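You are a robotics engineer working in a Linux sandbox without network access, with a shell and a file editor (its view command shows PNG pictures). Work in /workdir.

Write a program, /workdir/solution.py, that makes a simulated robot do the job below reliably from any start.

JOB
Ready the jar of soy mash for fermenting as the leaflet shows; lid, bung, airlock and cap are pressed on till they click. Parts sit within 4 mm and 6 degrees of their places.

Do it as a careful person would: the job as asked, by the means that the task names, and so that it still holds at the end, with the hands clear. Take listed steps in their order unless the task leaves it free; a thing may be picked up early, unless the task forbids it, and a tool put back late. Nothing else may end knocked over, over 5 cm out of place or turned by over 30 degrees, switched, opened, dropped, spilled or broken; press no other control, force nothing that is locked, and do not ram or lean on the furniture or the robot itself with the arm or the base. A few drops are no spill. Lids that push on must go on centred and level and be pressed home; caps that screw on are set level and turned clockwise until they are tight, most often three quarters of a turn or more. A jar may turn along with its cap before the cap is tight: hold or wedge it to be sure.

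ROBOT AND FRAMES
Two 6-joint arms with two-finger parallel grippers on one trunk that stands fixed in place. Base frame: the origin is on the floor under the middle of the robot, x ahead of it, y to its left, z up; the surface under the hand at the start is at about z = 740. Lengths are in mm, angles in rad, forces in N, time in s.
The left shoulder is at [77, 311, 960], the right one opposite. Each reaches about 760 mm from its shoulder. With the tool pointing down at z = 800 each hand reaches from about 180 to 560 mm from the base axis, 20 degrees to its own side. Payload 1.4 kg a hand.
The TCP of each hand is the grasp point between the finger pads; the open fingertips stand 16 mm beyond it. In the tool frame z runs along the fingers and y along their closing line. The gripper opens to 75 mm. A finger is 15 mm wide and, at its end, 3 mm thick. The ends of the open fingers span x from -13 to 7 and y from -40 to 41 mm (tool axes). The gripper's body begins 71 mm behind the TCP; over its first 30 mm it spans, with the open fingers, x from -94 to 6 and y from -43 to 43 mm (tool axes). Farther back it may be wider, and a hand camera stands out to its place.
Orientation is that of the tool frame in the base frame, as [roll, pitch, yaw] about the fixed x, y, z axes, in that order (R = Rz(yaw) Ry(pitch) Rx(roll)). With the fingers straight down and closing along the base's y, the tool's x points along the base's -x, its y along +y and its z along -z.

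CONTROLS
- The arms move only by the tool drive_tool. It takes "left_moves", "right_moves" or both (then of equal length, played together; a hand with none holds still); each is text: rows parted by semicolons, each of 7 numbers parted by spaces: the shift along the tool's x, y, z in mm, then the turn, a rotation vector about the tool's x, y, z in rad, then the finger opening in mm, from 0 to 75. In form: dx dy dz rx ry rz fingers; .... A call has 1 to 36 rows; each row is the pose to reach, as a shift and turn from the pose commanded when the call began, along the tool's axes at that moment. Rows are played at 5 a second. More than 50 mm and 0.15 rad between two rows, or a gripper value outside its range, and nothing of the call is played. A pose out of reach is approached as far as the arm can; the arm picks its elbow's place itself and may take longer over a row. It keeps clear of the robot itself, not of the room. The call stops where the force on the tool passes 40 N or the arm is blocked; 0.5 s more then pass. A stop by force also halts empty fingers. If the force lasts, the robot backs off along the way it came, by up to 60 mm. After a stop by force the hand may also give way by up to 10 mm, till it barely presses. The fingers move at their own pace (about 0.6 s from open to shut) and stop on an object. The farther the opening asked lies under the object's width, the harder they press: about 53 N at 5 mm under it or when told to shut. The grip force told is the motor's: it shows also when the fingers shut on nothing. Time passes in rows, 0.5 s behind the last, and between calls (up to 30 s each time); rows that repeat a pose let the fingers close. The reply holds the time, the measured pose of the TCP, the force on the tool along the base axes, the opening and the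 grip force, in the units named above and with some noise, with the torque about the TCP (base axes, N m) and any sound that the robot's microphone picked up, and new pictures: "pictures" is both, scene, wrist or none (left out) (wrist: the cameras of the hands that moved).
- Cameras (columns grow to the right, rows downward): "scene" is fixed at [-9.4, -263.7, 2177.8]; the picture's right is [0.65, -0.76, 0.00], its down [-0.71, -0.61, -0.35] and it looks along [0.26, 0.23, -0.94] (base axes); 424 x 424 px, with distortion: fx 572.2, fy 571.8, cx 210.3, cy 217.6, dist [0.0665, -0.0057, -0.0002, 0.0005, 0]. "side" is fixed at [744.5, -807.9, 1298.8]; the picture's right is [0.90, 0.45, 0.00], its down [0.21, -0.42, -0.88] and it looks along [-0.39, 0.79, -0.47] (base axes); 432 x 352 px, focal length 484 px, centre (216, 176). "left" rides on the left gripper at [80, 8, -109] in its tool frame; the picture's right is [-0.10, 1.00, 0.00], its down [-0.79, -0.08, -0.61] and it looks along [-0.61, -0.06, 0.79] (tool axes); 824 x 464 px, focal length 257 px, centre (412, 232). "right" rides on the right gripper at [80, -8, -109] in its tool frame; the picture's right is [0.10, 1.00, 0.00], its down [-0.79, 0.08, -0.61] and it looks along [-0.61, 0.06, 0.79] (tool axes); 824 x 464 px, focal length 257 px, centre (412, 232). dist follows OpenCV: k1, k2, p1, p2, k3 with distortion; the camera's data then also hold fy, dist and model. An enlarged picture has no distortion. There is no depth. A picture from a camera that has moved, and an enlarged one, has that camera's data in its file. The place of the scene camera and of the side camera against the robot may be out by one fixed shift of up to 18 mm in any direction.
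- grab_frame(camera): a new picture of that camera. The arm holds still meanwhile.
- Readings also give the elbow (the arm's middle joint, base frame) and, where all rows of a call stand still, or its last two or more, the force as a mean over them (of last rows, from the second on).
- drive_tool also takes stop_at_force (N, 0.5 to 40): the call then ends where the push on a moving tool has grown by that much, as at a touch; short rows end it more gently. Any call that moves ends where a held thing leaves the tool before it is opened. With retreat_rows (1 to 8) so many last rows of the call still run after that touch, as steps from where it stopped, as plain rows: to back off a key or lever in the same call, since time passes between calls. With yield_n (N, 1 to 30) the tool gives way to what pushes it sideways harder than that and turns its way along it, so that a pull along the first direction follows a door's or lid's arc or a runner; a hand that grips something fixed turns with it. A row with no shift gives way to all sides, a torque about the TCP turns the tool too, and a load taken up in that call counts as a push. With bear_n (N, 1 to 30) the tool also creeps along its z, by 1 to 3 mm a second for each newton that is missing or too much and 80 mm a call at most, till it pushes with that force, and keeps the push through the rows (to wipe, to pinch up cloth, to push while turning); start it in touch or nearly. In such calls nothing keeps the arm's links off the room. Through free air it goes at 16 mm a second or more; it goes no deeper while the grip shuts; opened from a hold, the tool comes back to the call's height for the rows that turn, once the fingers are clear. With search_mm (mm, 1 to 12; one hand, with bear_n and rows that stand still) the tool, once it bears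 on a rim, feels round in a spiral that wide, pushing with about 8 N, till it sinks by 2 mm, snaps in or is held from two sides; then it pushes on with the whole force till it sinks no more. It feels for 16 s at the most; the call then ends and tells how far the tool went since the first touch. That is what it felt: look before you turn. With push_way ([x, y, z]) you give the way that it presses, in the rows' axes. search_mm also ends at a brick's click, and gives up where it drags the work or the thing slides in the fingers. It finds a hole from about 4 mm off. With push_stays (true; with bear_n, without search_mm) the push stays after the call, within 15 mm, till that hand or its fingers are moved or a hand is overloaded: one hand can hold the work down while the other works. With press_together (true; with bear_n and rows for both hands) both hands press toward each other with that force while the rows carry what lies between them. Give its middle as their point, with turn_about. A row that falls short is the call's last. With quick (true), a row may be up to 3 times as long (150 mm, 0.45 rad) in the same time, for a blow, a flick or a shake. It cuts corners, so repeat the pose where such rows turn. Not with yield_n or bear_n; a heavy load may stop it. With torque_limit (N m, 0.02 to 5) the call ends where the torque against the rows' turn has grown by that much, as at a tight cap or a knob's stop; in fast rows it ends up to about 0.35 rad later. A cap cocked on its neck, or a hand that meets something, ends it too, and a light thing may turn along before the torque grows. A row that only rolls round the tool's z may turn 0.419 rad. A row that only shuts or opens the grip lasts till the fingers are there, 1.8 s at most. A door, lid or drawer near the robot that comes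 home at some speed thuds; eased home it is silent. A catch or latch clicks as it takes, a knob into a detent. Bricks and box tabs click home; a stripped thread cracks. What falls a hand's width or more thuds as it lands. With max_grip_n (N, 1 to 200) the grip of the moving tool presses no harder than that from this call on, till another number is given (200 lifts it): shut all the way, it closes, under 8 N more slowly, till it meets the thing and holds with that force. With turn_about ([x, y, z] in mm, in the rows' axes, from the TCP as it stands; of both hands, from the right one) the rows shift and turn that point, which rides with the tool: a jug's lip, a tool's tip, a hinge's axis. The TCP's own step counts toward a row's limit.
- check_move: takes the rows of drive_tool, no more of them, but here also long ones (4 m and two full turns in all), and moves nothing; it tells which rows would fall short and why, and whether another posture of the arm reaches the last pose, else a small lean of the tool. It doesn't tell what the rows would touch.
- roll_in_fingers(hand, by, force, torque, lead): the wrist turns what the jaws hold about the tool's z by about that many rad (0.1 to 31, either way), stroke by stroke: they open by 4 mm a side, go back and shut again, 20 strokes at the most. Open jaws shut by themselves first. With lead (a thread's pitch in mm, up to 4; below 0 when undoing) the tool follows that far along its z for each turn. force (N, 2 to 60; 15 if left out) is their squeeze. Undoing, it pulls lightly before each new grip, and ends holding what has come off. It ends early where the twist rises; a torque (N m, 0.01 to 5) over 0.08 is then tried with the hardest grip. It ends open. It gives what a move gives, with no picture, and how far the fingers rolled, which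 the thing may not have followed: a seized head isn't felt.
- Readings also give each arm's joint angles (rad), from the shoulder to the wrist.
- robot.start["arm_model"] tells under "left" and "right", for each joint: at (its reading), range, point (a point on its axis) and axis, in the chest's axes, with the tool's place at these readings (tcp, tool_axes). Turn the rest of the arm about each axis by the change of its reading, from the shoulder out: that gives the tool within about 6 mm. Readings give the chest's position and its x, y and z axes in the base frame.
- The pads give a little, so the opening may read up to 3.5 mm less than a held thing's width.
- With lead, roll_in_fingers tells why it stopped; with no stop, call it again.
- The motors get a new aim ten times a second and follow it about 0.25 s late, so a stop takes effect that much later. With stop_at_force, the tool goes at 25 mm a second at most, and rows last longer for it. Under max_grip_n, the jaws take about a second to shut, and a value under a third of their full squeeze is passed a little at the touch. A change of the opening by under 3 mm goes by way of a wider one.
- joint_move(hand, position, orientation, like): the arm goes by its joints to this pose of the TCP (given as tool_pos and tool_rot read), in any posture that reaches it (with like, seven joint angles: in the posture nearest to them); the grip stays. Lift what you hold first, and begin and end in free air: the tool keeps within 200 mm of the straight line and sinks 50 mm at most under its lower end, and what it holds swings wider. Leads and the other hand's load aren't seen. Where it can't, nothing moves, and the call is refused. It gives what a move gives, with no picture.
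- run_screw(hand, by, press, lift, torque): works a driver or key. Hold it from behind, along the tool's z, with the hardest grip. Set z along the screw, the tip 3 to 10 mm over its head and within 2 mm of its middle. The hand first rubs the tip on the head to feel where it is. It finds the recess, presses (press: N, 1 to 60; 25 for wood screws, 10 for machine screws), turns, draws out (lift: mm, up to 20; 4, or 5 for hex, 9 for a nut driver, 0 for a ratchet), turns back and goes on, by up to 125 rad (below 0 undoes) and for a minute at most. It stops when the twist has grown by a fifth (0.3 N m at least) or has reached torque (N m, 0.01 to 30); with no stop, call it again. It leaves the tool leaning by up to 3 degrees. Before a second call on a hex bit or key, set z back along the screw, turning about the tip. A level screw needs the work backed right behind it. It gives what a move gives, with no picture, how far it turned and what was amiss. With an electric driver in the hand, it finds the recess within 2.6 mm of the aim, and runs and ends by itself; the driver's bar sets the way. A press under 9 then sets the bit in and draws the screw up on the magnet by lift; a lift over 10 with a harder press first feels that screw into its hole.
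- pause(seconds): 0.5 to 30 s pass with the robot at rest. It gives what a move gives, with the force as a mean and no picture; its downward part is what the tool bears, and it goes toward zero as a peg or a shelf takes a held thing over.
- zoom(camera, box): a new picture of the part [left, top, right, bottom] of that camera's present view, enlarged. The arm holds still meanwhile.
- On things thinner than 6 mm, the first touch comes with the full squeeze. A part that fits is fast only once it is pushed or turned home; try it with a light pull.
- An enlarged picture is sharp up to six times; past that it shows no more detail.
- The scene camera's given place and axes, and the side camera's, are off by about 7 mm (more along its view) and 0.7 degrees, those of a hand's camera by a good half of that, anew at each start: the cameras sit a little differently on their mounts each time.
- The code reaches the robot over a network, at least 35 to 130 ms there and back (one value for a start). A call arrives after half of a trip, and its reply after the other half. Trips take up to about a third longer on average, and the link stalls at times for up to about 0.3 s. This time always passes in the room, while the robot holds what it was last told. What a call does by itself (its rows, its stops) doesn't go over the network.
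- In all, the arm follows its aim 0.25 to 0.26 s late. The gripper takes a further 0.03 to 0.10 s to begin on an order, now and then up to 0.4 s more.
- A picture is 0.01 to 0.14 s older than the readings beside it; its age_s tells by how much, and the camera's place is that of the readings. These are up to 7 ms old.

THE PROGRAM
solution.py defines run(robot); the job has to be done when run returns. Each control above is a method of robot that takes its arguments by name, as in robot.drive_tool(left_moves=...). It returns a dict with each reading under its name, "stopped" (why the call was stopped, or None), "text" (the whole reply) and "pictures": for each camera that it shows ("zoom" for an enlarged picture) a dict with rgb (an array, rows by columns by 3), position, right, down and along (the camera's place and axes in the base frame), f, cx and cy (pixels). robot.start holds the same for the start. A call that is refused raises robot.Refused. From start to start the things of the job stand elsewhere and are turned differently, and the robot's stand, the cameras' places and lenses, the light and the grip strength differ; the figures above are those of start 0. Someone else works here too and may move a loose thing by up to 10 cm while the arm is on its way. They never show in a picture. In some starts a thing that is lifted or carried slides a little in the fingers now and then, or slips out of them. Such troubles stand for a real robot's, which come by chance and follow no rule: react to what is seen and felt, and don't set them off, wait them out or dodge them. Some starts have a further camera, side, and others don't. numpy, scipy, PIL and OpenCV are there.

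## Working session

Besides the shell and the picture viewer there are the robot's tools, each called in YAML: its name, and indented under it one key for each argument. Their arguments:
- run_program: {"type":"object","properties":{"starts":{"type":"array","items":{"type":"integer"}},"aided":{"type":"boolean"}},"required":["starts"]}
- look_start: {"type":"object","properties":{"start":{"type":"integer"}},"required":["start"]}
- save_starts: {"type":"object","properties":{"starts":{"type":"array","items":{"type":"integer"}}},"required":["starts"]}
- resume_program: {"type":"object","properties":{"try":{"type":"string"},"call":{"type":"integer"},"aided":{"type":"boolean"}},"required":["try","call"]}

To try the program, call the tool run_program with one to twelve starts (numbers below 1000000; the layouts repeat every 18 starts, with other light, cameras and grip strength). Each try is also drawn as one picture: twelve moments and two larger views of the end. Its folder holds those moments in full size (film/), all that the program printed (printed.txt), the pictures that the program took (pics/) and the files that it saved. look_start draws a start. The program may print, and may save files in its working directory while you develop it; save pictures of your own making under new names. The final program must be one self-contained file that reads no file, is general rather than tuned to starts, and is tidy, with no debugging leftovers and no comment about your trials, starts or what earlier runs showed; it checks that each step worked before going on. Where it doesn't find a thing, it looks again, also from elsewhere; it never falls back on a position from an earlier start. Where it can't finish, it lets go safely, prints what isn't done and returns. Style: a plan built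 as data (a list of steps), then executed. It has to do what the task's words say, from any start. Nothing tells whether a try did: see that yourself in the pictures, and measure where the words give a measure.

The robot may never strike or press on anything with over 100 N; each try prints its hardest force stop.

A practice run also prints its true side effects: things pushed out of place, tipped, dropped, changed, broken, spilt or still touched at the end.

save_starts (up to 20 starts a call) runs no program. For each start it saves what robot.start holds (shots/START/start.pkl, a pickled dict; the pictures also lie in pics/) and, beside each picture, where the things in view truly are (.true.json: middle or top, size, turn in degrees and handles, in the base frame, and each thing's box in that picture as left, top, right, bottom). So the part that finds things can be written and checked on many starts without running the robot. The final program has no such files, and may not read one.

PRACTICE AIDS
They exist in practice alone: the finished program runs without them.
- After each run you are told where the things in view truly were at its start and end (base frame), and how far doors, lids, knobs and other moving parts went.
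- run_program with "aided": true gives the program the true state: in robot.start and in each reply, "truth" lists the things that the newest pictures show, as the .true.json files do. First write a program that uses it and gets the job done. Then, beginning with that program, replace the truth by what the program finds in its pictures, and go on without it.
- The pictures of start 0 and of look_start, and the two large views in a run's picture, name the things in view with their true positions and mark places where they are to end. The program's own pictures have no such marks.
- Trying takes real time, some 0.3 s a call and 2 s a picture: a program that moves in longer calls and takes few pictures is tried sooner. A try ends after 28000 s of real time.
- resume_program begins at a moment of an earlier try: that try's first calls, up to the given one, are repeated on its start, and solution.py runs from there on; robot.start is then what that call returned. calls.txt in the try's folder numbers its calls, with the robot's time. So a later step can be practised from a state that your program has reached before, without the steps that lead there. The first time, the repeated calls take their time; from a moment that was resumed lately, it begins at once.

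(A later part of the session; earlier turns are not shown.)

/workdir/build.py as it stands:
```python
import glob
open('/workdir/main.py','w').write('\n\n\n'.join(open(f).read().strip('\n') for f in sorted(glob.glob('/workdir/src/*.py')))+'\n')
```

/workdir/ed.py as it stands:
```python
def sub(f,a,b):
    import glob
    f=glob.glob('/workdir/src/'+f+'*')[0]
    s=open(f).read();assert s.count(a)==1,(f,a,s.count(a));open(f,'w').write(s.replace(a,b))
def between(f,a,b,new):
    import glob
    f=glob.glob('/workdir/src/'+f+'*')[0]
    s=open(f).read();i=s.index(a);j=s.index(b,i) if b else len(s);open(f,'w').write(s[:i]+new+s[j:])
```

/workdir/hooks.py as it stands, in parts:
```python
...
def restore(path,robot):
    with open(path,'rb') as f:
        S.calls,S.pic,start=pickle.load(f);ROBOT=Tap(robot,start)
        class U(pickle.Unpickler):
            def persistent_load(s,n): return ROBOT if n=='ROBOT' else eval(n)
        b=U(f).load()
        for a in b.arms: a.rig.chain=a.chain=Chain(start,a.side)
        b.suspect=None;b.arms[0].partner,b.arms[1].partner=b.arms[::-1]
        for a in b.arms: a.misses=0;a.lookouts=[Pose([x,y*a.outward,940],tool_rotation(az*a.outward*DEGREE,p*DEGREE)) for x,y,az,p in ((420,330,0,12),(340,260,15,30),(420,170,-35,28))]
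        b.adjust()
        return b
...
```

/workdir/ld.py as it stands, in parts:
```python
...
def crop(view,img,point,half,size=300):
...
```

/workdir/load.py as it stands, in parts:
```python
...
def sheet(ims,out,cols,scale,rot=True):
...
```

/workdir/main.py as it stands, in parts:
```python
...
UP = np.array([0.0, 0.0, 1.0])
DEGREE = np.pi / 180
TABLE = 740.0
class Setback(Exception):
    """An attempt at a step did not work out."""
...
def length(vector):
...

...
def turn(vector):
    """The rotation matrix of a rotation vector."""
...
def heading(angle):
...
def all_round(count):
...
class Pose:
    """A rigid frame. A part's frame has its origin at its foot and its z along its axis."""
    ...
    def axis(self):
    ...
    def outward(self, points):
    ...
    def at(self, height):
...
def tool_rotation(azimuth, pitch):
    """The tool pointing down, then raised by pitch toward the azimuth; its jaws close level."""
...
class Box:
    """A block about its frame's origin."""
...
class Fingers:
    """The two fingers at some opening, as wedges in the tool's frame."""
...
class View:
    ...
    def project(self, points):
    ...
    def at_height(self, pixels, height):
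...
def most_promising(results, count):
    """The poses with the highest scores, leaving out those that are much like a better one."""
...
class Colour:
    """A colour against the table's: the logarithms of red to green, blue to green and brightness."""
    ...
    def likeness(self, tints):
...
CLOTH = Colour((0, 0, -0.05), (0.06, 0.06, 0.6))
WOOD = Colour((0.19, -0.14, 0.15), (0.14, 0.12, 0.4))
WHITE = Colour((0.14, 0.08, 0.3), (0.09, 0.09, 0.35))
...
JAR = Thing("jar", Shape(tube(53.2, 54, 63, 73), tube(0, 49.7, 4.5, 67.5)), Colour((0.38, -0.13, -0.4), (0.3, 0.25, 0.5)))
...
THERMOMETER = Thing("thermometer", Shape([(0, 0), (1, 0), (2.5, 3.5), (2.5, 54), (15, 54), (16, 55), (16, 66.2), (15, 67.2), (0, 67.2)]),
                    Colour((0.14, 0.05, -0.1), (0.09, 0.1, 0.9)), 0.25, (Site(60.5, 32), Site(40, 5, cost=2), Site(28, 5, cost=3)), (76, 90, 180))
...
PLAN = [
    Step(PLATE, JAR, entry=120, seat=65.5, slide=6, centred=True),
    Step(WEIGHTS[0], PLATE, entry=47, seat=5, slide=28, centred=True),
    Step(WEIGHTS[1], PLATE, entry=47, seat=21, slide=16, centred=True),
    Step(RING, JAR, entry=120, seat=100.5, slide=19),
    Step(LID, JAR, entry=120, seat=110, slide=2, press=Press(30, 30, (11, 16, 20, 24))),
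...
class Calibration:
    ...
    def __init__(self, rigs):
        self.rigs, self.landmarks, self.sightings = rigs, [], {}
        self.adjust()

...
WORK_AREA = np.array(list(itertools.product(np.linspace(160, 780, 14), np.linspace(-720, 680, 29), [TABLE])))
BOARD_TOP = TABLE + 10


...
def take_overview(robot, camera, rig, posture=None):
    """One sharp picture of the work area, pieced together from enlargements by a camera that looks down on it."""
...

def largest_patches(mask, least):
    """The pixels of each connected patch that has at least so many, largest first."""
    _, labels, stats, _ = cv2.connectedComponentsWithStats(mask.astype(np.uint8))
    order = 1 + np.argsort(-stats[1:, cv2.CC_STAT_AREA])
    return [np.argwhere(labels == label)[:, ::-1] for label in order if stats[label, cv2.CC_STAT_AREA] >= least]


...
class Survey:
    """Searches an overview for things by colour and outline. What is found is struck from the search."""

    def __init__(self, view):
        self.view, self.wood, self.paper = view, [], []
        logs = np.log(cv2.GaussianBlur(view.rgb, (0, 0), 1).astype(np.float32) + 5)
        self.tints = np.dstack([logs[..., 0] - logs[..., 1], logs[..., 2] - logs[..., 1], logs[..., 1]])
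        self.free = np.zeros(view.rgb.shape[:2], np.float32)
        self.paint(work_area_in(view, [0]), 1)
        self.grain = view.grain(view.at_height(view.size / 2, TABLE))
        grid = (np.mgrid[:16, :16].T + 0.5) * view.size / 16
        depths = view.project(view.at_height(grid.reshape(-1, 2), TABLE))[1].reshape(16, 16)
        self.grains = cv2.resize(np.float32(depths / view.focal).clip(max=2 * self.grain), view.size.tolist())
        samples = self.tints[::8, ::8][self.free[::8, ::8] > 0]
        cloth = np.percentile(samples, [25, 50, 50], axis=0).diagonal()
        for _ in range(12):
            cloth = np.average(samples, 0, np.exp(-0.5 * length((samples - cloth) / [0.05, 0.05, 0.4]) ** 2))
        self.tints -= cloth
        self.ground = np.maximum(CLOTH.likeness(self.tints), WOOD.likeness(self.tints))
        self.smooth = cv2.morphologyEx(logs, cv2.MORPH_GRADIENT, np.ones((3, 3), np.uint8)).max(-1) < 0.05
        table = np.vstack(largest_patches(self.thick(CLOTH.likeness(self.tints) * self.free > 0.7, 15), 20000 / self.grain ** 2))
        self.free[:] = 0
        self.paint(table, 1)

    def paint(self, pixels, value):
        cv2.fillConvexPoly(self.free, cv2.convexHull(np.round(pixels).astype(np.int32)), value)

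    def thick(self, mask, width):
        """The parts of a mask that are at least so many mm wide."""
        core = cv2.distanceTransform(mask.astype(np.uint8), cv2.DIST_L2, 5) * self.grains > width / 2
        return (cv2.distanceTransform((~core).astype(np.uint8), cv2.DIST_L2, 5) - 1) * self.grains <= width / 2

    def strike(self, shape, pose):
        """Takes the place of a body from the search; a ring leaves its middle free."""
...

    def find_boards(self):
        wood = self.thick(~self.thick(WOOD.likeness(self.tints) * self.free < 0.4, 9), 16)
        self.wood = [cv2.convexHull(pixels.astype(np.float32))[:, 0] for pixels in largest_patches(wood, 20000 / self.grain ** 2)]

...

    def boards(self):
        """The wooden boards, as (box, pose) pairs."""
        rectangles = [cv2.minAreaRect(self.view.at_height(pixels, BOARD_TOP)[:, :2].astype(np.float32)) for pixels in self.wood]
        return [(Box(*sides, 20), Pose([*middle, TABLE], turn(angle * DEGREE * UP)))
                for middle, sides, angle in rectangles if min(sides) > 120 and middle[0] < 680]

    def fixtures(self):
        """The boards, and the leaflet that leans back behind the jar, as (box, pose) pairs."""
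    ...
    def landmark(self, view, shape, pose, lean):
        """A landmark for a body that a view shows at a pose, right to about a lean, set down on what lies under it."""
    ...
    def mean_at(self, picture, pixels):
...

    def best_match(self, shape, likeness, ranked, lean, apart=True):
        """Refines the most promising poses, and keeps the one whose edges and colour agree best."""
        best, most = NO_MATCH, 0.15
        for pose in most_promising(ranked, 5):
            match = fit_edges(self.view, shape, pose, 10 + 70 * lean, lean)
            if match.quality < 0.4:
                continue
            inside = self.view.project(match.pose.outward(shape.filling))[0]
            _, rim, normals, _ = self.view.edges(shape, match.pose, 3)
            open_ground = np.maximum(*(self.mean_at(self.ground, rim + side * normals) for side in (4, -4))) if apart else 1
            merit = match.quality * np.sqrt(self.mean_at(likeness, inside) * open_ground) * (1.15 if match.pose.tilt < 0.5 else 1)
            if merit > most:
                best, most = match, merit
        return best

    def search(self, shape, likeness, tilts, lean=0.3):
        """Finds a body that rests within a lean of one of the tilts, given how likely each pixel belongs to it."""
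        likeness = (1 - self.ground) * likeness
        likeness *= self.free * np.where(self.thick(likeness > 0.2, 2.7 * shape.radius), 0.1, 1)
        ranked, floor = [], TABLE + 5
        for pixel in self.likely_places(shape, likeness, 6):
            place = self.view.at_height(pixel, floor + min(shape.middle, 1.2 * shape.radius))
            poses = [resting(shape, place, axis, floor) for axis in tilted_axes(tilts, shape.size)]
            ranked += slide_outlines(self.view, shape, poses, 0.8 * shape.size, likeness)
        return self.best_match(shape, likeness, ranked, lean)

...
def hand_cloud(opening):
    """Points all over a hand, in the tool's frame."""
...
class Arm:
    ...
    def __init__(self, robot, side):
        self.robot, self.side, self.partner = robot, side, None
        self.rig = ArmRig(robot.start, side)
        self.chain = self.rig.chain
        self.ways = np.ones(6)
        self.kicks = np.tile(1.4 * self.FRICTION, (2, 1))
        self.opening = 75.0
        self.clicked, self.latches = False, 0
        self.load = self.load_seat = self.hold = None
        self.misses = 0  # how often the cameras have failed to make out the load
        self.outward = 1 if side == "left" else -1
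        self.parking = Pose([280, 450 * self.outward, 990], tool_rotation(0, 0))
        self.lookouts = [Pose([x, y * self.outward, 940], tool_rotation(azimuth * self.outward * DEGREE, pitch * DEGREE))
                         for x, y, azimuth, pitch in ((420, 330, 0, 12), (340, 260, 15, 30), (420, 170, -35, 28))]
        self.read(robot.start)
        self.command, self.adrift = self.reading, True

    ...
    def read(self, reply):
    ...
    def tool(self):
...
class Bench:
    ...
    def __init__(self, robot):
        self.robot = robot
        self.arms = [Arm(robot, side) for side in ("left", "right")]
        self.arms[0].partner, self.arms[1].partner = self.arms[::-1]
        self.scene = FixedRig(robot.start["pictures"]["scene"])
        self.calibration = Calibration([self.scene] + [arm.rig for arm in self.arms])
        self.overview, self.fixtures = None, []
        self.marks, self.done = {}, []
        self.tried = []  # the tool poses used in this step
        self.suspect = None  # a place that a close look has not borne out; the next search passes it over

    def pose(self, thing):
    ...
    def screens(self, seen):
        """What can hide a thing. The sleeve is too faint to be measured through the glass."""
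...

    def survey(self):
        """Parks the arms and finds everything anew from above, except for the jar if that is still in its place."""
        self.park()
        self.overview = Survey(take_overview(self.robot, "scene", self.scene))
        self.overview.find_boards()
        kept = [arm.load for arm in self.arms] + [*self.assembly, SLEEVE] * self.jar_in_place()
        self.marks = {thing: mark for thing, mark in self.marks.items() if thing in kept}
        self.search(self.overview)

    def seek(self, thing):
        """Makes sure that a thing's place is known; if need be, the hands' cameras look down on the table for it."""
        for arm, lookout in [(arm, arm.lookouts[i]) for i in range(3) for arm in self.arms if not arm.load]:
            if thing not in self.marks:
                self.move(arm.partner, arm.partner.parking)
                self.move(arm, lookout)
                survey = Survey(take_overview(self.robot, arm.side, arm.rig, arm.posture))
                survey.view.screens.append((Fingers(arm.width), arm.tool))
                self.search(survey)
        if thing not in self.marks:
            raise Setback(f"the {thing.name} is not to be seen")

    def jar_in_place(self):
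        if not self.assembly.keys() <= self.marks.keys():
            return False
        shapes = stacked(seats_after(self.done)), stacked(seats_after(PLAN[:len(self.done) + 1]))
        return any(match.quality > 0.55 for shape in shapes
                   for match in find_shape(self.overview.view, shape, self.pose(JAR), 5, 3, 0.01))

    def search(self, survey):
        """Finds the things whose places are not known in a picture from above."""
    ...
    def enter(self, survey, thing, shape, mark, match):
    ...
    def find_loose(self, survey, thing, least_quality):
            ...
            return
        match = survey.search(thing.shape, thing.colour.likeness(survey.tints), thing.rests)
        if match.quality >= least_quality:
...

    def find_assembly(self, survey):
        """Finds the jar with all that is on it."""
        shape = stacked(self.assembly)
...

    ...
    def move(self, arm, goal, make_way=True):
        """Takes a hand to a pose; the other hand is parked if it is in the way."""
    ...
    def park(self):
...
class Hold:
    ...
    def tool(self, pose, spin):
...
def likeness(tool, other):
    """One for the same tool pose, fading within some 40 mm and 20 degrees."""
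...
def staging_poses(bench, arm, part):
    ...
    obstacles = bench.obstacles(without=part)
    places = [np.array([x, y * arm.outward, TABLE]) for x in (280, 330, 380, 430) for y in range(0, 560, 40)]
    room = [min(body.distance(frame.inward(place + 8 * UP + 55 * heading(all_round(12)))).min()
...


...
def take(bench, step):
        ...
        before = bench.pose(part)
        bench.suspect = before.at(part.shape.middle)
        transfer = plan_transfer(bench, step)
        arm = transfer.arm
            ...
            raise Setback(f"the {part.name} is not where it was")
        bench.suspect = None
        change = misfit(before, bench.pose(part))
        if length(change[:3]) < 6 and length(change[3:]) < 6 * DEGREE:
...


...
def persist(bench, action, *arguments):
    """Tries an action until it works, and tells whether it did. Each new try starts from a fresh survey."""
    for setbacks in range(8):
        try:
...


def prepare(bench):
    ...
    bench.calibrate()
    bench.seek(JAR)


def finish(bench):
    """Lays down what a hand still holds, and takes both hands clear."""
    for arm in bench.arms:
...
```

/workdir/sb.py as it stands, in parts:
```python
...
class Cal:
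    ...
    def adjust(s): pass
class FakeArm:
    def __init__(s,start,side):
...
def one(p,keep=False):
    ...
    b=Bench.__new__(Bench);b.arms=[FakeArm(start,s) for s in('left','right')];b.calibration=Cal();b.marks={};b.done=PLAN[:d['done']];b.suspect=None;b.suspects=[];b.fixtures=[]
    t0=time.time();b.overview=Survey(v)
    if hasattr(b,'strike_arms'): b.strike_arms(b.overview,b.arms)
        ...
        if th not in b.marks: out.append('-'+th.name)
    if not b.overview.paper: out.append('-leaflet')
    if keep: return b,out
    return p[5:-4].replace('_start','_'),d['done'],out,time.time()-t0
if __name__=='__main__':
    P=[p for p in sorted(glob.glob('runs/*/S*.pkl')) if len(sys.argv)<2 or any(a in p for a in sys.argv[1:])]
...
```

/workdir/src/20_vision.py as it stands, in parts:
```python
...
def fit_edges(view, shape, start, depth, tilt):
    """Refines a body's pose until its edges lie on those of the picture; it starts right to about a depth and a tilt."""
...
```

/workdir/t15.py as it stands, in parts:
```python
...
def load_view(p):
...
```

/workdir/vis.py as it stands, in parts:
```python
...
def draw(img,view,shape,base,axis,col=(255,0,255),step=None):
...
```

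View /tmp/a.png

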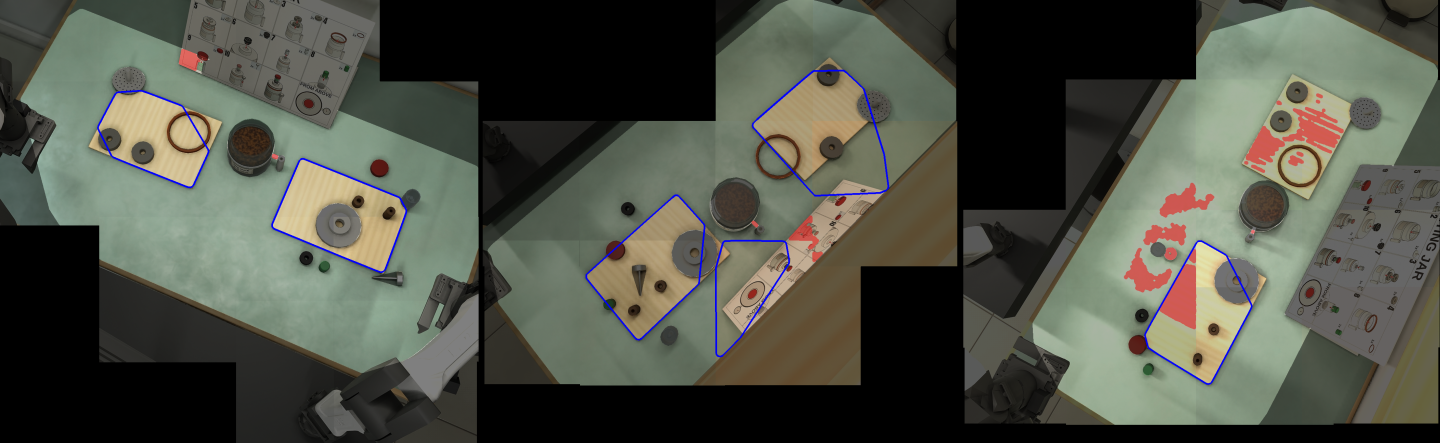

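```bash
cd /workdir; cat > /tmp/e.py <<'E'
from ed import *
between('40','        self.ground = np.maximum(CLOTH','        table = np.vstack(','''        self.plain = self.thick(cv2.morphologyEx(logs, cv2.MORPH_GRADIENT, np.ones((3, 3), np.uint8)).max(-1) < 0.05, 48)
        self.ground = np.max([CLOTH.likeness(self.tints), WOOD.likeness(self.tints), self.plain], 0)
''')
between('40','    def paint(self','    def thick(','''''')
sub('40','''def largest_patches(''','''def paint(picture, pixels, value):
    """Fills the hull of some pixels."""
    cv2.fillConvexPoly(picture, cv2.convexHull(np.round(pixels).clip(-20000, 20000).astype(np.int32)), value)


def largest_patches(''')
import re,glob
f=glob.glob('/workdir/src/40*')[0];s=open(f).read();s=s.replace('self.paint(','paint(self.free, ');open(f,'w').write(s)
between('40','    def find_boards(self','    def boards(self','''    def strike_arm(self, arm):
        """Takes all that an arm hides from the search."""
        links = arm.chain.links(arm.true_joints)[:, None] + 40 * heading(all_round(8))
        hand = hand_cloud(arm.width)
        for points in *links, arm.tool.outward(hand[hand[:, 0] < 10]), arm.tool.outward(hand[hand[:, 0] >= 10]):
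            pixels, depth = self.view.project(points)
            if depth.min() > 20:
                paint(self.free, pixels, 0)

    def find_boards(self):
        """Finds a board to each side, as the rectangle of its size that stands out most from the green cloth."""
        redness = self.tints[..., 0].clip(0, 0.15) * self.free
        grid = np.dstack(np.meshgrid(np.arange(-400, 400, 2), np.arange(-700, 700, 2), 0))
        ranked = [], []
        for rotation in (turn(angle * DEGREE * UP) for angle in range(-30, 31, 2)):
            points = Pose([480, 0, BOARD_TOP], rotation).outward(grid)
            plan = cv2.remap(redness, np.float32(self.view.project(points)[0]), None, cv2.INTER_LINEAR)
            inner, whole, outer = (cv2.boxFilter(plan, -1, (BOARD_SIZE // 2 + rim).tolist(), normalize=False) for rim in (-16, 0, 16))
            for side, found in zip((1, -1), ranked):
                score = (2 * whole - inner - outer) * (points[..., 1] * side > 0) * (abs(points[..., 0] - 500) < 150)
                board = Pose(points.reshape(-1, 3)[score.argmax()], rotation)
                found.append((score.max(), board))
        corners = np.array([[*(BOARD_SIZE * signs), 0] for signs in itertools.product((-0.5, 0.5), repeat=2)])
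        self.wood = [self.view.project(most_promising(found, 1)[0].outward(corners))[0] for found in ranked]

    def find_leaflet(self):
        pale = np.maximum(WHITE.likeness(self.tints), WOOD.likeness(self.tints) * ~self.plain) * self.free
        for corners in self.wood:
            paint(pale, corners + 0.05 * (corners - corners.mean(0)), 0)
        for pixels in largest_patches(self.thick(~self.thick(pale < 0.4, 4), 7), 8000 / self.grain ** 2):
            points = self.view.at_height(pixels, TABLE)
            if np.percentile(points[:, 0], 1) > 520 and np.ptp(points[:, 1]) > 200:
                paint(self.free, pixels, 0)
                self.paper = [pixels[::20]]
                return

''')
sub('40','''        return [(Box(*sides, 20), Pose([*middle, TABLE], turn(angle * DEGREE * UP)))
                for middle, sides, angle in rectangles if min(sides) > 120 and middle[0] < 680]''','''        return [(Box(*sides, 20), Pose([*middle, TABLE], turn(angle * DEGREE * UP))) for middle, sides, angle in rectangles]''')
sub('40','BOARD_TOP = TABLE + 10\n','BOARD_SIZE = np.array([190, 280])\nBOARD_TOP = TABLE + 10\n')
sub('40','def best_match(self, shape, likeness, ranked, lean, apart=True):','def best_match(self, shape, likeness, ranked, lean, shunned=(), apart=True):')
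sub('40','''            if match.quality < 0.4:
                continue
''','''            middle = self.view.project(match.pose.at(shape.middle))[0]
            if match.quality < 0.4 or any(length(self.view.at_height(middle, place[2]) - place) < 15 for place in shunned):
                continue
''')
sub('40','def search(self, shape, likeness, tilts, lean=0.3):','def search(self, shape, likeness, tilts, lean=0.3, shunned=()):')
sub('40','return self.best_match(shape, likeness, ranked, lean)','return self.best_match(shape, likeness, ranked, lean, shunned)')
# bench
sub('60','''        self.suspect = None  # a place that a close look has not borne out; the next search passes it over
''','''        self.suspects = []  # things with places that a close look has not borne out; the search passes them over
''')
sub('60','''        self.tried = []
''','''        self.tried, self.suspects = [], []
''')
between('60','    def survey(self):','        self.overview.find_boards()','''    def survey(self):
        """Takes the hands aside and finds everything anew from above, except for the jar if that is still in its place."""
        self.park()
        for arm in self.arms:
            self.move(arm, arm.parking if arm.load else arm.offside)
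        self.overview = Survey(take_overview(self.robot, "scene", self.scene), self.arms)
''')
between('60','                survey = Survey(take_overview(self.robot, arm.side','    def jar_in_place','''                survey = Survey(take_overview(self.robot, arm.side, arm.rig, arm.posture), [arm.partner])
                survey.view.screens.append((Fingers(arm.width), arm.tool))
                self.search(survey)
        if thing not in self.marks:
            self.suspects = []
            raise Setback(f"the {thing.name} is not to be seen")

''')
sub('60','''        self.suspect = None
        self.adjust()''','''        self.adjust()''')
between('60','        match = survey.search(thing.shape, thing.colour','    def find_assembly','''        shunned = [place for suspect, place in self.suspects if suspect is thing]
        match = survey.search(thing.shape, thing.colour.likeness(survey.tints), thing.rests, shunned=shunned)
        if match.quality >= least_quality:
            self.enter(survey, thing, thing.shape, self.overview.landmark(survey.view, thing.shape, match.pose, 25 * DEGREE), match)

''')
sub('40','def __init__(self, view):\n        self.view, self.wood','def __init__(self, view, arms):\n        self.view, self.wood')
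sub('40','''        paint(self.free, table, 1)
''','''        paint(self.free, table, 1)
        for arm in arms:
            self.strike_arm(arm)
''')
sub('50','''        self.lookouts =''','''        self.offside = Pose([170, 560 * self.outward, 1000], tool_rotation(35 * self.outward * DEGREE, 0))
        self.lookouts =''')
sub('80','''        bench.suspect = before.at(part.shape.middle)
''','''        bench.suspects.append((part, before.at(part.shape.middle)))
''')
sub('80','''        bench.suspect = None
''','''        bench.suspects.pop()
''')
sub('90','range(8)','range(12)')
E
PYTHONPATH=/workdir python3 /tmp/e.py; python3 build.py; sed -i "s/b.overview=Survey(v)/b.overview=Survey(v,b.arms)/; /strike_arms/d" sb.py; sed -i 's/b.suspect=None;b.arms/b.suspects=[];b.arms/; s/for a in b.arms: a.misses=0;/for a in b.arms: a.offside=Pose([170,560*a.outward,1000],tool_rotation(35*a.outward*DEGREE,0));a.misses=0;/' hooks.py; grep -n "def tool_rotation" -A6 src/10*; grep -n "def most_promising" -A4 src/20*
cat > t42.py <<'E'
from sb import *
ims=[]
for p in sys.argv[1:]:
    b,out=one('runs/'+p+'.pkl',True);s=b.overview;im=s.view.rgb.copy();print(p,out)
    im[s.free==0]//=2
    for w in s.wood: cv2.polylines(im,[cv2.convexHull(w.astype(np.int32))],True,(0,0,255),3)
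    ims.append(cv2.resize(im,None,fx=480/max(im.shape),fy=480/max(im.shape),interpolation=cv2.INTER_AREA))
sheet(ims,cols=3,rot=False)
E
time python3 t42.py 059_start209/S001 025_start126/S001 059_start212/S001 059_start210/S057 025_start134/S045 059_start212/S088
```

```text
120:def tool_rotation(azimuth, pitch):
121-    """The tool pointing down, then raised by pitch toward the azimuth; its jaws close level."""
122-    return turn(azimuth * UP) @ turn([0, -pitch, 0]) @ np.diag([-1.0, 1.0, -1.0])
123-
124-
125-class Chain:
126-    """The kinematics of one arm, as the robot describes them."""
295:def most_promising(results, count):
296-    """The poses with the highest scores, leaving out those that are much like a better one."""
297-    poses = []
298-    for _, pose in sorted(results, key=lambda result: -result[0]):
299-        if len(poses) < count and all(length(misfit(pose, better) * np.repeat([1, 25], 3)) > 3 for better in poses):
059_start209/S001 []
025_start126/S001 []
059_start212/S001 []
059_start210/S057 ['-bung']
025_start134/S045 ['?weight[453, -352]', '-irlock']
059_start212/S088 []
real	0m41.248s
user	0m40.897s
sys	0m0.334s
```

View /tmp/a.png

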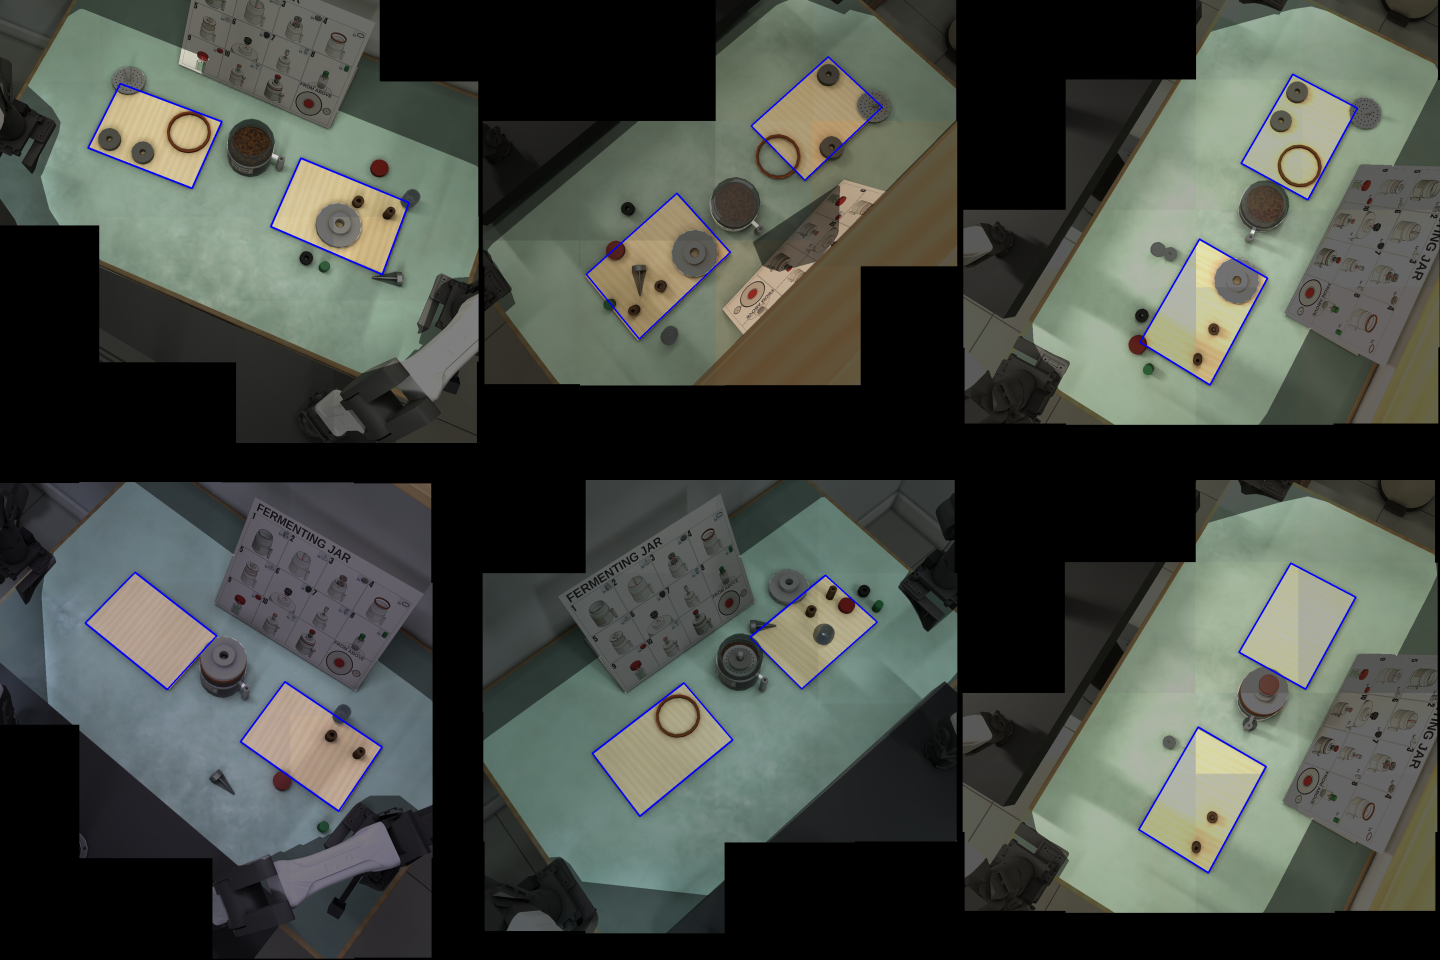

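```bash
cd /workdir; python3 sb.py > /tmp/sb1.txt; diff /tmp/sb0.txt /tmp/sb1.txt | grep '^[<>]'
```

```text
< 025_126/S001 0 Bw[93, 43] -leaflet
< 025_128/S063 4 ?lid[681, -55]
> 025_128/S063 4 ?lid[681, -54]
< 025_129/S078 7 ?float[527, -28]
< 025_129/S092 7 -float ?ometer[630, -283]
> 025_129/S078 7 ?float[527, -28] ?ometer[634, -286]
> 025_129/S092 7 -float ?ometer[634, -286]
< 034_149/S220 9 ?ometer[273, -498]
> 034_149/S220 9 ?ometer[577, -1]
< 034_151/S181 8 ?cap[276, -500]
> 034_151/S181 8 -cap
< 037_183/S109 9 ?ometer[391, -475]
< 037_188/S001 0 ?bung[481, -611]
> 037_183/S109 9 ?ometer[544, 96]
> 037_188/S001 0 -bung -float
< 059_206/S093 9 ?ometer[414, -583]
< 059_206/S095 9 ?ometer[408, -576]
< 059_209/S001 0 -leaflet
> 059_201/S001 0 ?ometer[621, -288]
> 059_206/S093 9 -ometer
> 059_206/S095 9 ?ometer[271, -652]
< 059_210/S057 5 ?bung[485, -495]
< 059_210/S059 5 ?bung[483, -494]
< 059_212/S001 0 ?ometer[294, -467] Bw
< 059_212/S088 9 ?ometer[290, -486] Ba[-35, -90] Bw
< 101 mean time 6.2
> 059_210/S057 5 -bung
> 059_210/S059 5 -bung
> 101 mean time 6.5
```

```bash
cd /workdir; cat > t43.py <<'E'
from sb import *
v,d=load_view('runs/025_start126/S001.pkl');s=Survey(v,[]);k=max(v.size)/480
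for x,y in (735,315),(770,285),(800,240),(845,200),(870,195),(740,270),(830,175):
    X,Y=int((x-480)*k),int(y*k);print(np.median(s.tints[Y-8:Y+8,X-8:X+8],(0,1)).round(2).tolist())
ims=[]
for p in '059_start201/S001','037_start183/S001':
    b,out=one('runs/'+p+'.pkl',True);s=b.overview;v=s.view;th=THERMOMETER
    s2=Survey(v,[]);v.screens=v.screens[:-1]
    for t in b.marks:
        if t is not th: s2.strike(t.shape,b.pose(t))
    s2.wood=s.wood;s2.find_leaflet()
    def bm(shape,likeness,ranked,lean,sh):
        for pose in most_promising(ranked,5):
            m=fit_edges(v,shape,pose,10+70*lean,lean);inside=v.project(m.pose.outward(shape.filling))[0]
            print(p,[round(r[0],3) for r in ranked if r[1] is pose],pose.axis.round(1),'q%.2f'%m.quality,m.pose.axis.round(1),'lk%.2f'%s2.mean_at(likeness,inside))
            ims.append(crop(v,draw(v,[(shape,m.pose)]),b.pose(th).at(60),70,200))
        ims.append(crop(v,np.uint8(np.dstack([likeness]*3)*255),b.pose(th).at(60),70,200))
    s2.best_match=bm;s2.search(th.shape,th.colour.likeness(s2.tints),th.rests)
sheet(ims,cols=6,rot=False)
E
python3 t43.py; grep -n "def slide_outlines" -A32 src/20_vision.py
```

```text
[0.23000000417232513, -0.009999999776482582, 0.3700000047683716]
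[0.2199999988079071, -0.0, 0.4099999964237213]
[0.15000000596046448, 0.03999999910593033, 0.3700000047683716]
[0.9399999976158142, -0.029999999329447746, -0.7900000214576721]
[0.2199999988079071, -0.009999999776482582, 0.3499999940395355]
[0.10999999940395355, -0.05000000074505806, 0.15000000596046448]
[0.07999999821186066, -0.05999999865889549, 0.05000000074505806]
059_start201/S001 [np.float64(0.282)] [0.2 1.  0. ] q0.79 [0.1 1.  0. ] lk0.48
059_start201/S001 [np.float64(0.273)] [ 0.  1. -0.] q0.68 [ 0.   1.  -0.1] lk0.54
059_start201/S001 [np.float64(0.189)] [1.  0.2 0. ] q0.44 [1.  0.2 0. ] lk0.61
059_start201/S001 [np.float64(0.187)] [1.  0.  0.2] q0.58 [ 1.  -0.   0.2] lk0.57
059_start201/S001 [np.float64(0.187)] [-1.   0.1  0. ] q0.34 [-1.   0.1 -0. ] lk0.44
037_start183/S001 [np.float64(0.328)] [ 0.  1. -0.] q0.68 [0.1 1.  0. ] lk0.57
037_start183/S001 [np.float64(0.296)] [0.2 1.  0. ] q0.68 [0.2 1.  0. ] lk0.56
037_start183/S001 [np.float64(0.23)] [0.  1.  0.2] q0.65 [ 0.1  1.  -0. ] lk0.63
037_start183/S001 [np.float64(0.225)] [ 0. -1. -0.] q0.79 [-0. -1.  0.] lk0.51
037_start183/S001 [np.float64(0.216)] [ 0.  0. -1.] q0.30 [-0.  -0.2 -1. ] lk0.89
255:def slide_outlines(view, shape, poses, radius, likeness=None):
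256-    """Slides each pose's outline over the picture, up to a radius; gives (score, pose) for its best place.
257-
258-    A likeness map, if given, tells for each pixel how well its colour suits the body.
259-    """
260-    middle = poses[0].at(shape.middle)
261-    grain = view.grain(middle)
262-    shrink = min(1.0, 45 * grain / max(shape.size, 22))
263-    room = int(radius / grain * shrink) + 1
264-    half = int(2.2 * shape.size / grain * shrink) + room + 2
265-    corner = view.project(middle)[0] * shrink - half
266-    smooth = cv2.GaussianBlur(view.rgb, (0, 0), 0.45 / shrink) if shrink < 0.8 else view.rgb
267-
268-    def cut(picture):
269-        return cv2.warpAffine(picture, np.c_[np.eye(2) * shrink, -corner], (2 * half + 1,) * 2, borderMode=cv2.BORDER_REPLICATE)
270-
271-    def windows(pixels):
272-        cells = np.clip(np.round(pixels * shrink - corner).astype(int) - room, 0, 2 * (half - room))
273-        return [np.s_[y:y + 2 * room + 1, x:x + 2 * room + 1] for x, y in cells]
274-
275-    patch = cv2.GaussianBlur(cut(smooth).astype(np.float32), (0, 0), 0.9)
276-    suits = None if likeness is None else cut(likeness)
277-    dx, dy = cv2.Sobel(patch, -1, 1, 0) / 8, cv2.Sobel(patch, -1, 0, 1) / 8
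278-    xx, yy, xy = (dx * dx).sum(2), (dy * dy).sum(2), (dx * dy).sum(2)
279-    cosines, sines = (cv2.GaussianBlur(part / (xx + yy + 4 ** 2), (0, 0), 0.8) for part in (xx - yy, 2 * xy))
280-    results = []
281-    for pose in poses:
282-        _, pixels, normals, weights = view.edges(shape, pose, 2.5 / shrink)
283-        score = np.zeros((2 * room + 1,) * 2, np.float32)
284-        for window, (nx, ny), weight in zip(windows(pixels), normals.tolist(), weights.tolist()):
285-            score += weight * (nx * nx - ny * ny) * cosines[window] + weight * 2 * nx * ny * sines[window]
286-        if suits is not None:
287-            score *= np.mean([suits[window] for window in windows(view.project(pose.outward(shape.filling))[0])], 0)
```

View /tmp/a.png

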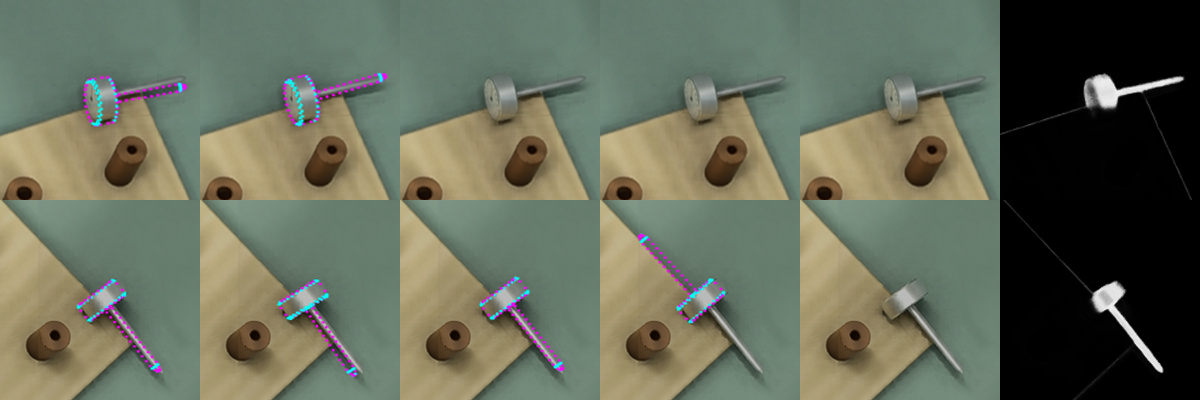

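```bash
cd /workdir; sed -n 1,40p src/20_vision.py; sed -n 296,366p src/20_vision.py
```

```text
# ---------------------------------------------------------------------------------- shapes and pictures

class Shape:
    """A body of revolution, given by closed outlines of (radius, height), each counter-clockwise."""

    CELL, AROUND = 0.25, 30

    def __init__(self, *outlines, clear=False):
        self.clear = clear
        self.outlines = [np.array(outline, float) for outline in outlines]
        self.corners = np.vstack(self.outlines)
        self.radius, self.height = self.corners.max(0)
        self.middle = (self.corners[:, 1].min() + self.height) / 2
        self.size = np.hypot(self.radius, self.height - self.middle)
        self.bulk = self.corners[self.corners[:, 0] > 0.9 * self.radius, 1].mean()  # the height at which it is widest
        empty = np.ones((np.array([self.height + 2 * self.AROUND, self.radius + self.AROUND]) / self.CELL).astype(int), np.uint8)
        for outline in self.outlines:
            cv2.fillPoly(empty, [np.round((outline + [0, self.AROUND]) / self.CELL * 16).astype(np.int32)], 0, shift=4)
        outside, inside = (cv2.distanceTransform(mask, cv2.DIST_L2, 5) for mask in (empty, 1 - empty))
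        self.distances = (outside - inside + 1 - empty) * self.CELL
        rows, columns = np.nonzero(1 - empty)
        chosen = np.searchsorted(np.cumsum(columns), np.linspace(0.01, 0.99, 70) * columns.sum())
        self.filling = (columns[chosen, None] * self.CELL * heading(np.arange(70) * 2.4)
                        + (rows[chosen, None] * self.CELL - self.AROUND) * UP)
        self.skin = np.vstack([radius * heading(all_round(16)) + height * UP for radius, height in self.corners])

    def distance(self, points):
        """How far points in the body's frame lie outside it."""
        radius, height = np.hypot(points[..., 0], points[..., 1]), points[..., 2]
        column = np.minimum(radius / self.CELL + 0.5, self.distances.shape[1] - 1)
        row = np.clip((height + self.AROUND) / self.CELL + 0.5, 0, self.distances.shape[0] - 1)
        at_least = np.maximum(radius - self.radius, abs(height - self.height / 2) - self.height / 2)
        return np.maximum(self.distances[row.astype(int), column.astype(int)], at_least)

    def lowest(self, pose):
        """The body's lowest point."""
        downhill = unit(pose.axis[2] * pose.axis - UP)
        points = pose.position + self.corners @ np.array([downhill, pose.axis])
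        return points[points[:, 2].argmin()]

    """The poses with the highest scores, leaving out those that are much like a better one."""
    poses = []
    for _, pose in sorted(results, key=lambda result: -result[0]):
        if len(poses) < count and all(length(misfit(pose, better) * np.repeat([1, 25], 3)) > 3 for better in poses):
            poses.append(pose)
    return poses


def turned(shape, pose, axis):
    """A body's pose, turned about its middle to another axis."""
    return Pose.along(pose.at(shape.middle) - shape.middle * axis, axis)


def resting(shape, place, axis, floor):
    """The pose of a body with its bulk over a place and its lowest point at a height."""
    pose = Pose.along(place - shape.bulk * axis, axis)
    return pose.moved(UP * (floor - shape.lowest(pose)[2]))


def set_down(view, shape, pose, floor):
    """A body's pose, slid along the line of sight until it rests on a floor."""
    middle = pose.at(shape.middle)
    place = view.at_height(view.project(middle)[0], floor + middle[2] - shape.lowest(pose)[2])
    return pose.moved(place - middle)


def tilted_axes(tilts, count):
    """Directions all round at some tilts, given in degrees; so many if they are level, else as far apart."""
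    return [heading(side) * np.sin(tilt) + UP * np.cos(tilt)
            for tilt in np.multiply(tilts, DEGREE) for side in all_round(max(round(count * np.sin(tilt)), 1))]


def find_shape(view, shape, guess, radius, depth, tilt):
    """The matches for a body within a radius of a guess whose depth and tilt have these standard deviations."""
    outward = guess.at(shape.middle) - view.pose.position
    depths = int(min(2.5 * depth / length(outward), 0.16) / 0.04)
    leans = [0, 8, 16, 24][:1 + int(tilt / (3.5 * DEGREE))]
    poses = [turned(shape, guess, guess.rotation @ axis) for axis in tilted_axes(leans, 43)]
    poses = [pose.moved(outward * 0.04 * k) for pose in poses for k in sorted(range(-depths, depths + 1), key=abs)]
    starts = [pose for pose in most_promising(slide_outlines(view, shape, poses, radius), 3)
              if length(misfit(guess, pose) * np.repeat([1, shape.size], 3)) > 0.8]
    return [fit_edges(view, shape, pose, max(depth, 2), max(tilt, 0.5 * DEGREE)) for pose in [guess] + starts]


def find_resting(view, shape, place, tilts, floor):
    """The matches for a body that lies near a place, turned any way, at one of some tilts or leaning on something."""
    axes = tilted_axes([*tilts, *[12, 24] * (0 in tilts)], 2 * shape.size)
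    results = slide_outlines(view, shape, [resting(shape, place, axis, floor) for axis in axes], 25)
    place = set_down(view, shape, most_promising(results, 1)[0], floor).at(shape.bulk)
    results += slide_outlines(view, shape, [resting(shape, place, axis, floor) for axis in axes], 12)
    matches = [fit_edges(view, shape, pose, 8, 0.1) for pose in most_promising(results, 12)]
    best = best_of(matches).pose
    matches += find_shape(view, shape, Pose.along(best.at(2 * shape.bulk), -best.axis), 6, 6, 0.1)
    return [NO_MATCH] + [match for match in matches if abs(np.subtract(match.pose.tilt / DEGREE, tilts)).min() < 32]


def find_fingertips(view, tool, opening):
    """Where in the tool's frame the camera must be, to see both dark fingertips where its picture has them."""
    points, normals = [], []
    for side in 1, -1:
        tip, back = (tool.outward(Fingers(opening).section(side, back)) for back in (0, 9))
        for start, end in itertools.pairwise([back[2], tip[2], tip[0], tip[1], back[1]]):
            points += list(np.linspace(start, end, 7)[1:-1])
            normals += [side * unit(view.project(end)[0] - view.project(start)[0])[::-1] * [1, -1]] * 5
    shift, normals = np.zeros(3), np.array(normals) / view.grain(tool.position)
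    for pace in 1.0, 0.25:
        shifts = shift + pace * np.array(list(itertools.product(range(-12, 13), repeat=3)))
        pixels = view.project(np.array(points) - shifts[:, None])[0]
        outside, inside = (view.sample(pixels + way * (pace + 0.2) * normals).mean(2) + 20 for way in (1, -1))
        shift = shifts[np.sqrt(np.log(outside / inside).clip(0, 0.8)).sum(1).argmax()]
    return tool.inward(view.pose.position + shift)
```

```bash
cd /workdir; cat > /tmp/e.py <<'E'
from ed import *
sub('20','''        chosen = np.searchsorted(np.cumsum(columns), np.linspace(0.01, 0.99, 70) * columns.sum())
''','''        shares = np.cumsum(columns / ((1 - empty) * np.arange(1, empty.shape[1] + 1)).max(1)[rows])
        chosen = np.searchsorted(shares, np.linspace(0.01, 0.99, 70) * shares[-1])
''')
sub('40','np.maximum(WHITE.likeness(self.tints), WOOD.likeness(self.tints) * ~self.plain) * self.free','PAPER.likeness(self.tints) * ~self.plain * self.free')
sub('25','BROWN = ','PAPER = Colour((0.17, 0.05, 0.3), (0.12, 0.12, 0.4))\nBROWN = ')
E
PYTHONPATH=/workdir python3 /tmp/e.py; python3 build.py
python3 - <<'E'
s=open('sb.py').read()
s=s.replace("    if not b.overview.paper: out.append('-leaflet')","""    if not b.overview.paper: out.append('-leaflet')
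    else:
        bx,f=b.overview.fixtures()[-1];L=[t for t in T if 'weight board' in t['name']];front=f.outward(np.array([-50,0,-140.]))[0]
        if not 300<2*bx.half[1]<440 or front<600: out.append('L%.0f/%.0f'%(front,2*bx.half[1]))""")
open('sb.py','w').write(s)
E
python3 sb.py > /tmp/sb2.txt; diff /tmp/sb1.txt /tmp/sb2.txt | grep '^[<>]'
```

```text
> 022_111/S001 0 L684/443
> 023_111/S001 0 L685/443
< 025_126/S040 3 ?g ring[437, 119] -leaflet
< 025_126/S042 3 ?g ring[436, 122] -leaflet
> 025_126/S001 0 L622/465
> 025_126/S040 3 ?g ring[437, 119] L631/465
> 025_126/S042 3 ?g ring[436, 122] L631/472
< 025_128/S063 4 ?lid[681, -54]
> 025_128/S063 4 -lid
< 025_129/S001 0 ?ometer[622, -281]
< 025_129/S078 7 ?float[527, -28] ?ometer[634, -286]
< 025_129/S092 7 -float ?ometer[634, -286]
> 025_129/S078 7 ?float[527, -28]
> 025_129/S092 7 -float
> 025_134/S001 0 L641/444
< 034_149/S159 8 -cap
< 034_149/S220 9 ?ometer[577, -1]
> 034_149/S001 0 L630/447
> 034_149/S159 8 -cap L639/447
> 034_149/S220 9 ?ometer[565, 4] L639/445
> 036_165/S001 0 L694/440
> 036_175/S001 0 L715/441
< 037_183/S001 0 ?ometer[635, -278]
< 037_183/S102 9 ?ometer[630, -282]
< 037_183/S109 9 ?ometer[544, 96]
> 037_183/S001 0 L704/446
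> 037_183/S102 9 L697/442
> 037_183/S109 9 -ometer L697/442
< 037_194/S050 5 ?bung[379, -225]
> 037_194/S001 0 L688/448
> 037_194/S050 5 ?bung[379, -225] L696/449
< 045_183/S001 0 ?ometer[635, -278]
> 045_183/S001 0 ?ometer[635, -278] L705/447
< 059_201/S001 0 ?ometer[621, -288]
> 057_208/S001 0 L639/444
> 059_203/S001 0 L640/447
> 059_206/S001 0 L633/442
< 059_206/S095 9 ?ometer[271, -652]
> 059_206/S095 9 -ometer
> 059_212/S001 0 L711/445
> 059_212/S088 9 L699/441
```

```bash
cd /workdir; cat > t39.py <<'E'
from sb import *
ims=[]
for p,c in [('025_start128/S063',[681,-54,755]),('059_start206/S095',[271,-652,755]),('034_start149/S220',[565,4,755]),('059_start210/S001',[245,-554,755]),('045_start183/S001',[623,-342,766])]:
    b,out=one('runs/'+p+'.pkl',True);s=b.overview;v=s.view;im=v.rgb.copy();im[s.free==0]=im[s.free==0]*0.8+[0,0,40]
    ims.append(crop(v,im,np.array(c,float),110,260))
sheet(ims,cols=5,rot=False)
E
python3 t39.py
```

```text
(no output)
```

View /tmp/a.png

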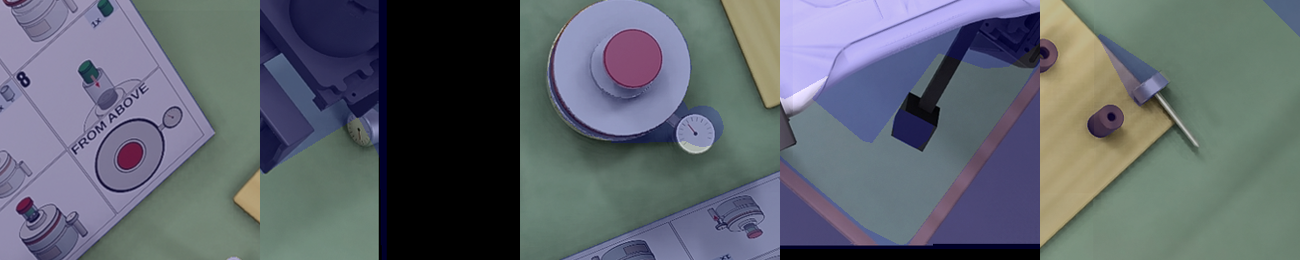

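```bash
cd /workdir; cat > /tmp/e.py <<'E'
from ed import *
between('40','        links = arm.chain.links(arm.true_joints)[:, None]','            if depth.min() > 20:','''        hand = hand_cloud(arm.width)
        pieces = [(arm.tool.outward(hand[part]), 25) for part in (hand[:, 0] < 10, hand[:, 0] >= 10)]
        for points, margin in pieces + [(link, 55) for link in arm.chain.links(arm.true_joints)]:
            pixels, depth = self.view.project(np.vstack([points + margin * heading(side) for side in all_round(8)]))
''')
sub('70','range(0, 560, 40)','range(0, 480, 40)')
sub('90','''    bench.seek(JAR)
''','''    bench.seek(JAR)
    for step in PLAN:  # a part that is out of sight could be in the way
        with contextlib.suppress(Setback):
            bench.seek(step.part)
''')
E
PYTHONPATH=/workdir python3 /tmp/e.py; python3 build.py; cat fake.py; grep -E "plan therm|SETBACK|CALL" runs/059_start206/trace.txt | cut -c1-170 | head -14; grep -h "STAGE" runs/05[79]*/trace.txt | cut -c1-150
```

```text
import hooks
from hooks import *
class Fake:
    Refused=KeyError;start={}
ROWS=[]
def fake_send(self,aims,**o):
    self.joints=aims[-1].copy();ROWS.append(np.array(aims))
def load(path):
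    Arm.send=fake_send;Arm.anchor=lambda s:None;S.f=sys.stdout
    return restore('/workdir/runs/'+path,Fake())
[253 423] CALL drive_tool None ['heard: snap']
[297 500] CALL drive_tool None ['heard: snap']
[351 600] CALL drive_tool None ['heard: snap']
[453 784] CALL drive_tool None ['heard: snap']
[455 787] plan thermometer right STAGE c11.2 h60 ph126 [ 586. -233.  764.] az73 p39 -> [ 280. -513.  765.] az-90 p50
[470 847] plan thermometer right final c1.7 h60 ph48 [ 280. -525.  765.] az96 p28 -> [ 436. -136.  865.] az12 p48
[483 884] CALL drive_tool stopped in row 9 (right hand): the held thing left the tool; the commanded pose is now the measured one ['stopped in row 9 (right hand): the hel
[483 884] SETBACK the right arm did not get there (stopped in row 9 (right hand): the held thing left the tool; the commanded pose is now the measured one)
[506 898] plan thermometer right final c5.7 h60 ph72 [ 442. -580.  767.] az-114 p13 -> [ 436. -140.  861.] az36 p72
[508 910] SETBACK the thermometer is not where it was
[546 964] plan thermometer right STAGE c10.9 h40 ph-90 [ 626. -258.  771.] az48 p16 -> [ 280. -343.  762.] az90 p14
[548 987] SETBACK the thermometer is not where it was
[566 1001] plan thermometer right final c10.9 h60 ph84 [ 437. -576.  766.] az-119 p14 -> [ 434. -131.  859.] az-24 p84
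[568 1012] SETBACK the thermometer is not where it was
[420 708] plan thermometer right STAGE c9.8 h28 ph-120 [ 460. -291.  795.] az2 p60 -> [ 280. -318.  765.] az90 p30
[413 724] plan thermometer right STAGE c10.4 h28 ph138 [ 248. -199.  786.] az143 p42 -> [ 280. -401.  764.] az-90 p48
[379 649] plan thermometer right STAGE c9.1 h40 ph-78 [ 534. -271.  776.] az-39 p13 -> [ 280. -341.  763.] az90 p2
[278 470] plan airlock right STAGE c7.9 h42 ph-36 [ 452. -389.  775.] az-56 p52 -> [ 328. -486.  791.] az72 p36
[444 803] plan thermometer right STAGE c10.9 h28 ph138 [ 284. -209.  786.] az131 p42 -> [ 310. -286.  764.] az-60 p48
[352 620] plan cap right STAGE c9.7 h12 ph0 [ 378. -293.  767.] az0 p25 -> [ 381. -440.  762.] az0 p0
[408 746] plan thermometer left STAGE c12.9 h28 ph-126 [ 242. -131.  786.] az-91 p54 -> [280. 281. 765.] az90 p36
[363 640] plan thermometer right STAGE c21.7 h60 ph-84 [ 451. -248.  775.] az-40 p6 -> [ 282. -200.  768.] az180 p8
[357 649] plan thermometer right STAGE c17.8 h60 ph54 [ 646. -395.  765.] az31 p24 -> [ 284. -198.  767.] az-150 p22
[370 641] plan thermometer right STAGE c13.9 h60 ph-90 [ 473. -333.  775.] az78 p5 -> [ 280. -277.  767.] az-90 p14
[455 787] plan thermometer right STAGE c11.2 h60 ph126 [ 586. -233.  764.] az73 p39 -> [ 280. -513.  765.] az-90 p50
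[546 964] plan thermometer right STAGE c10.9 h40 ph-90 [ 626. -258.  771.] az48 p16 -> [ 280. -343.  762.] az90 p14
```

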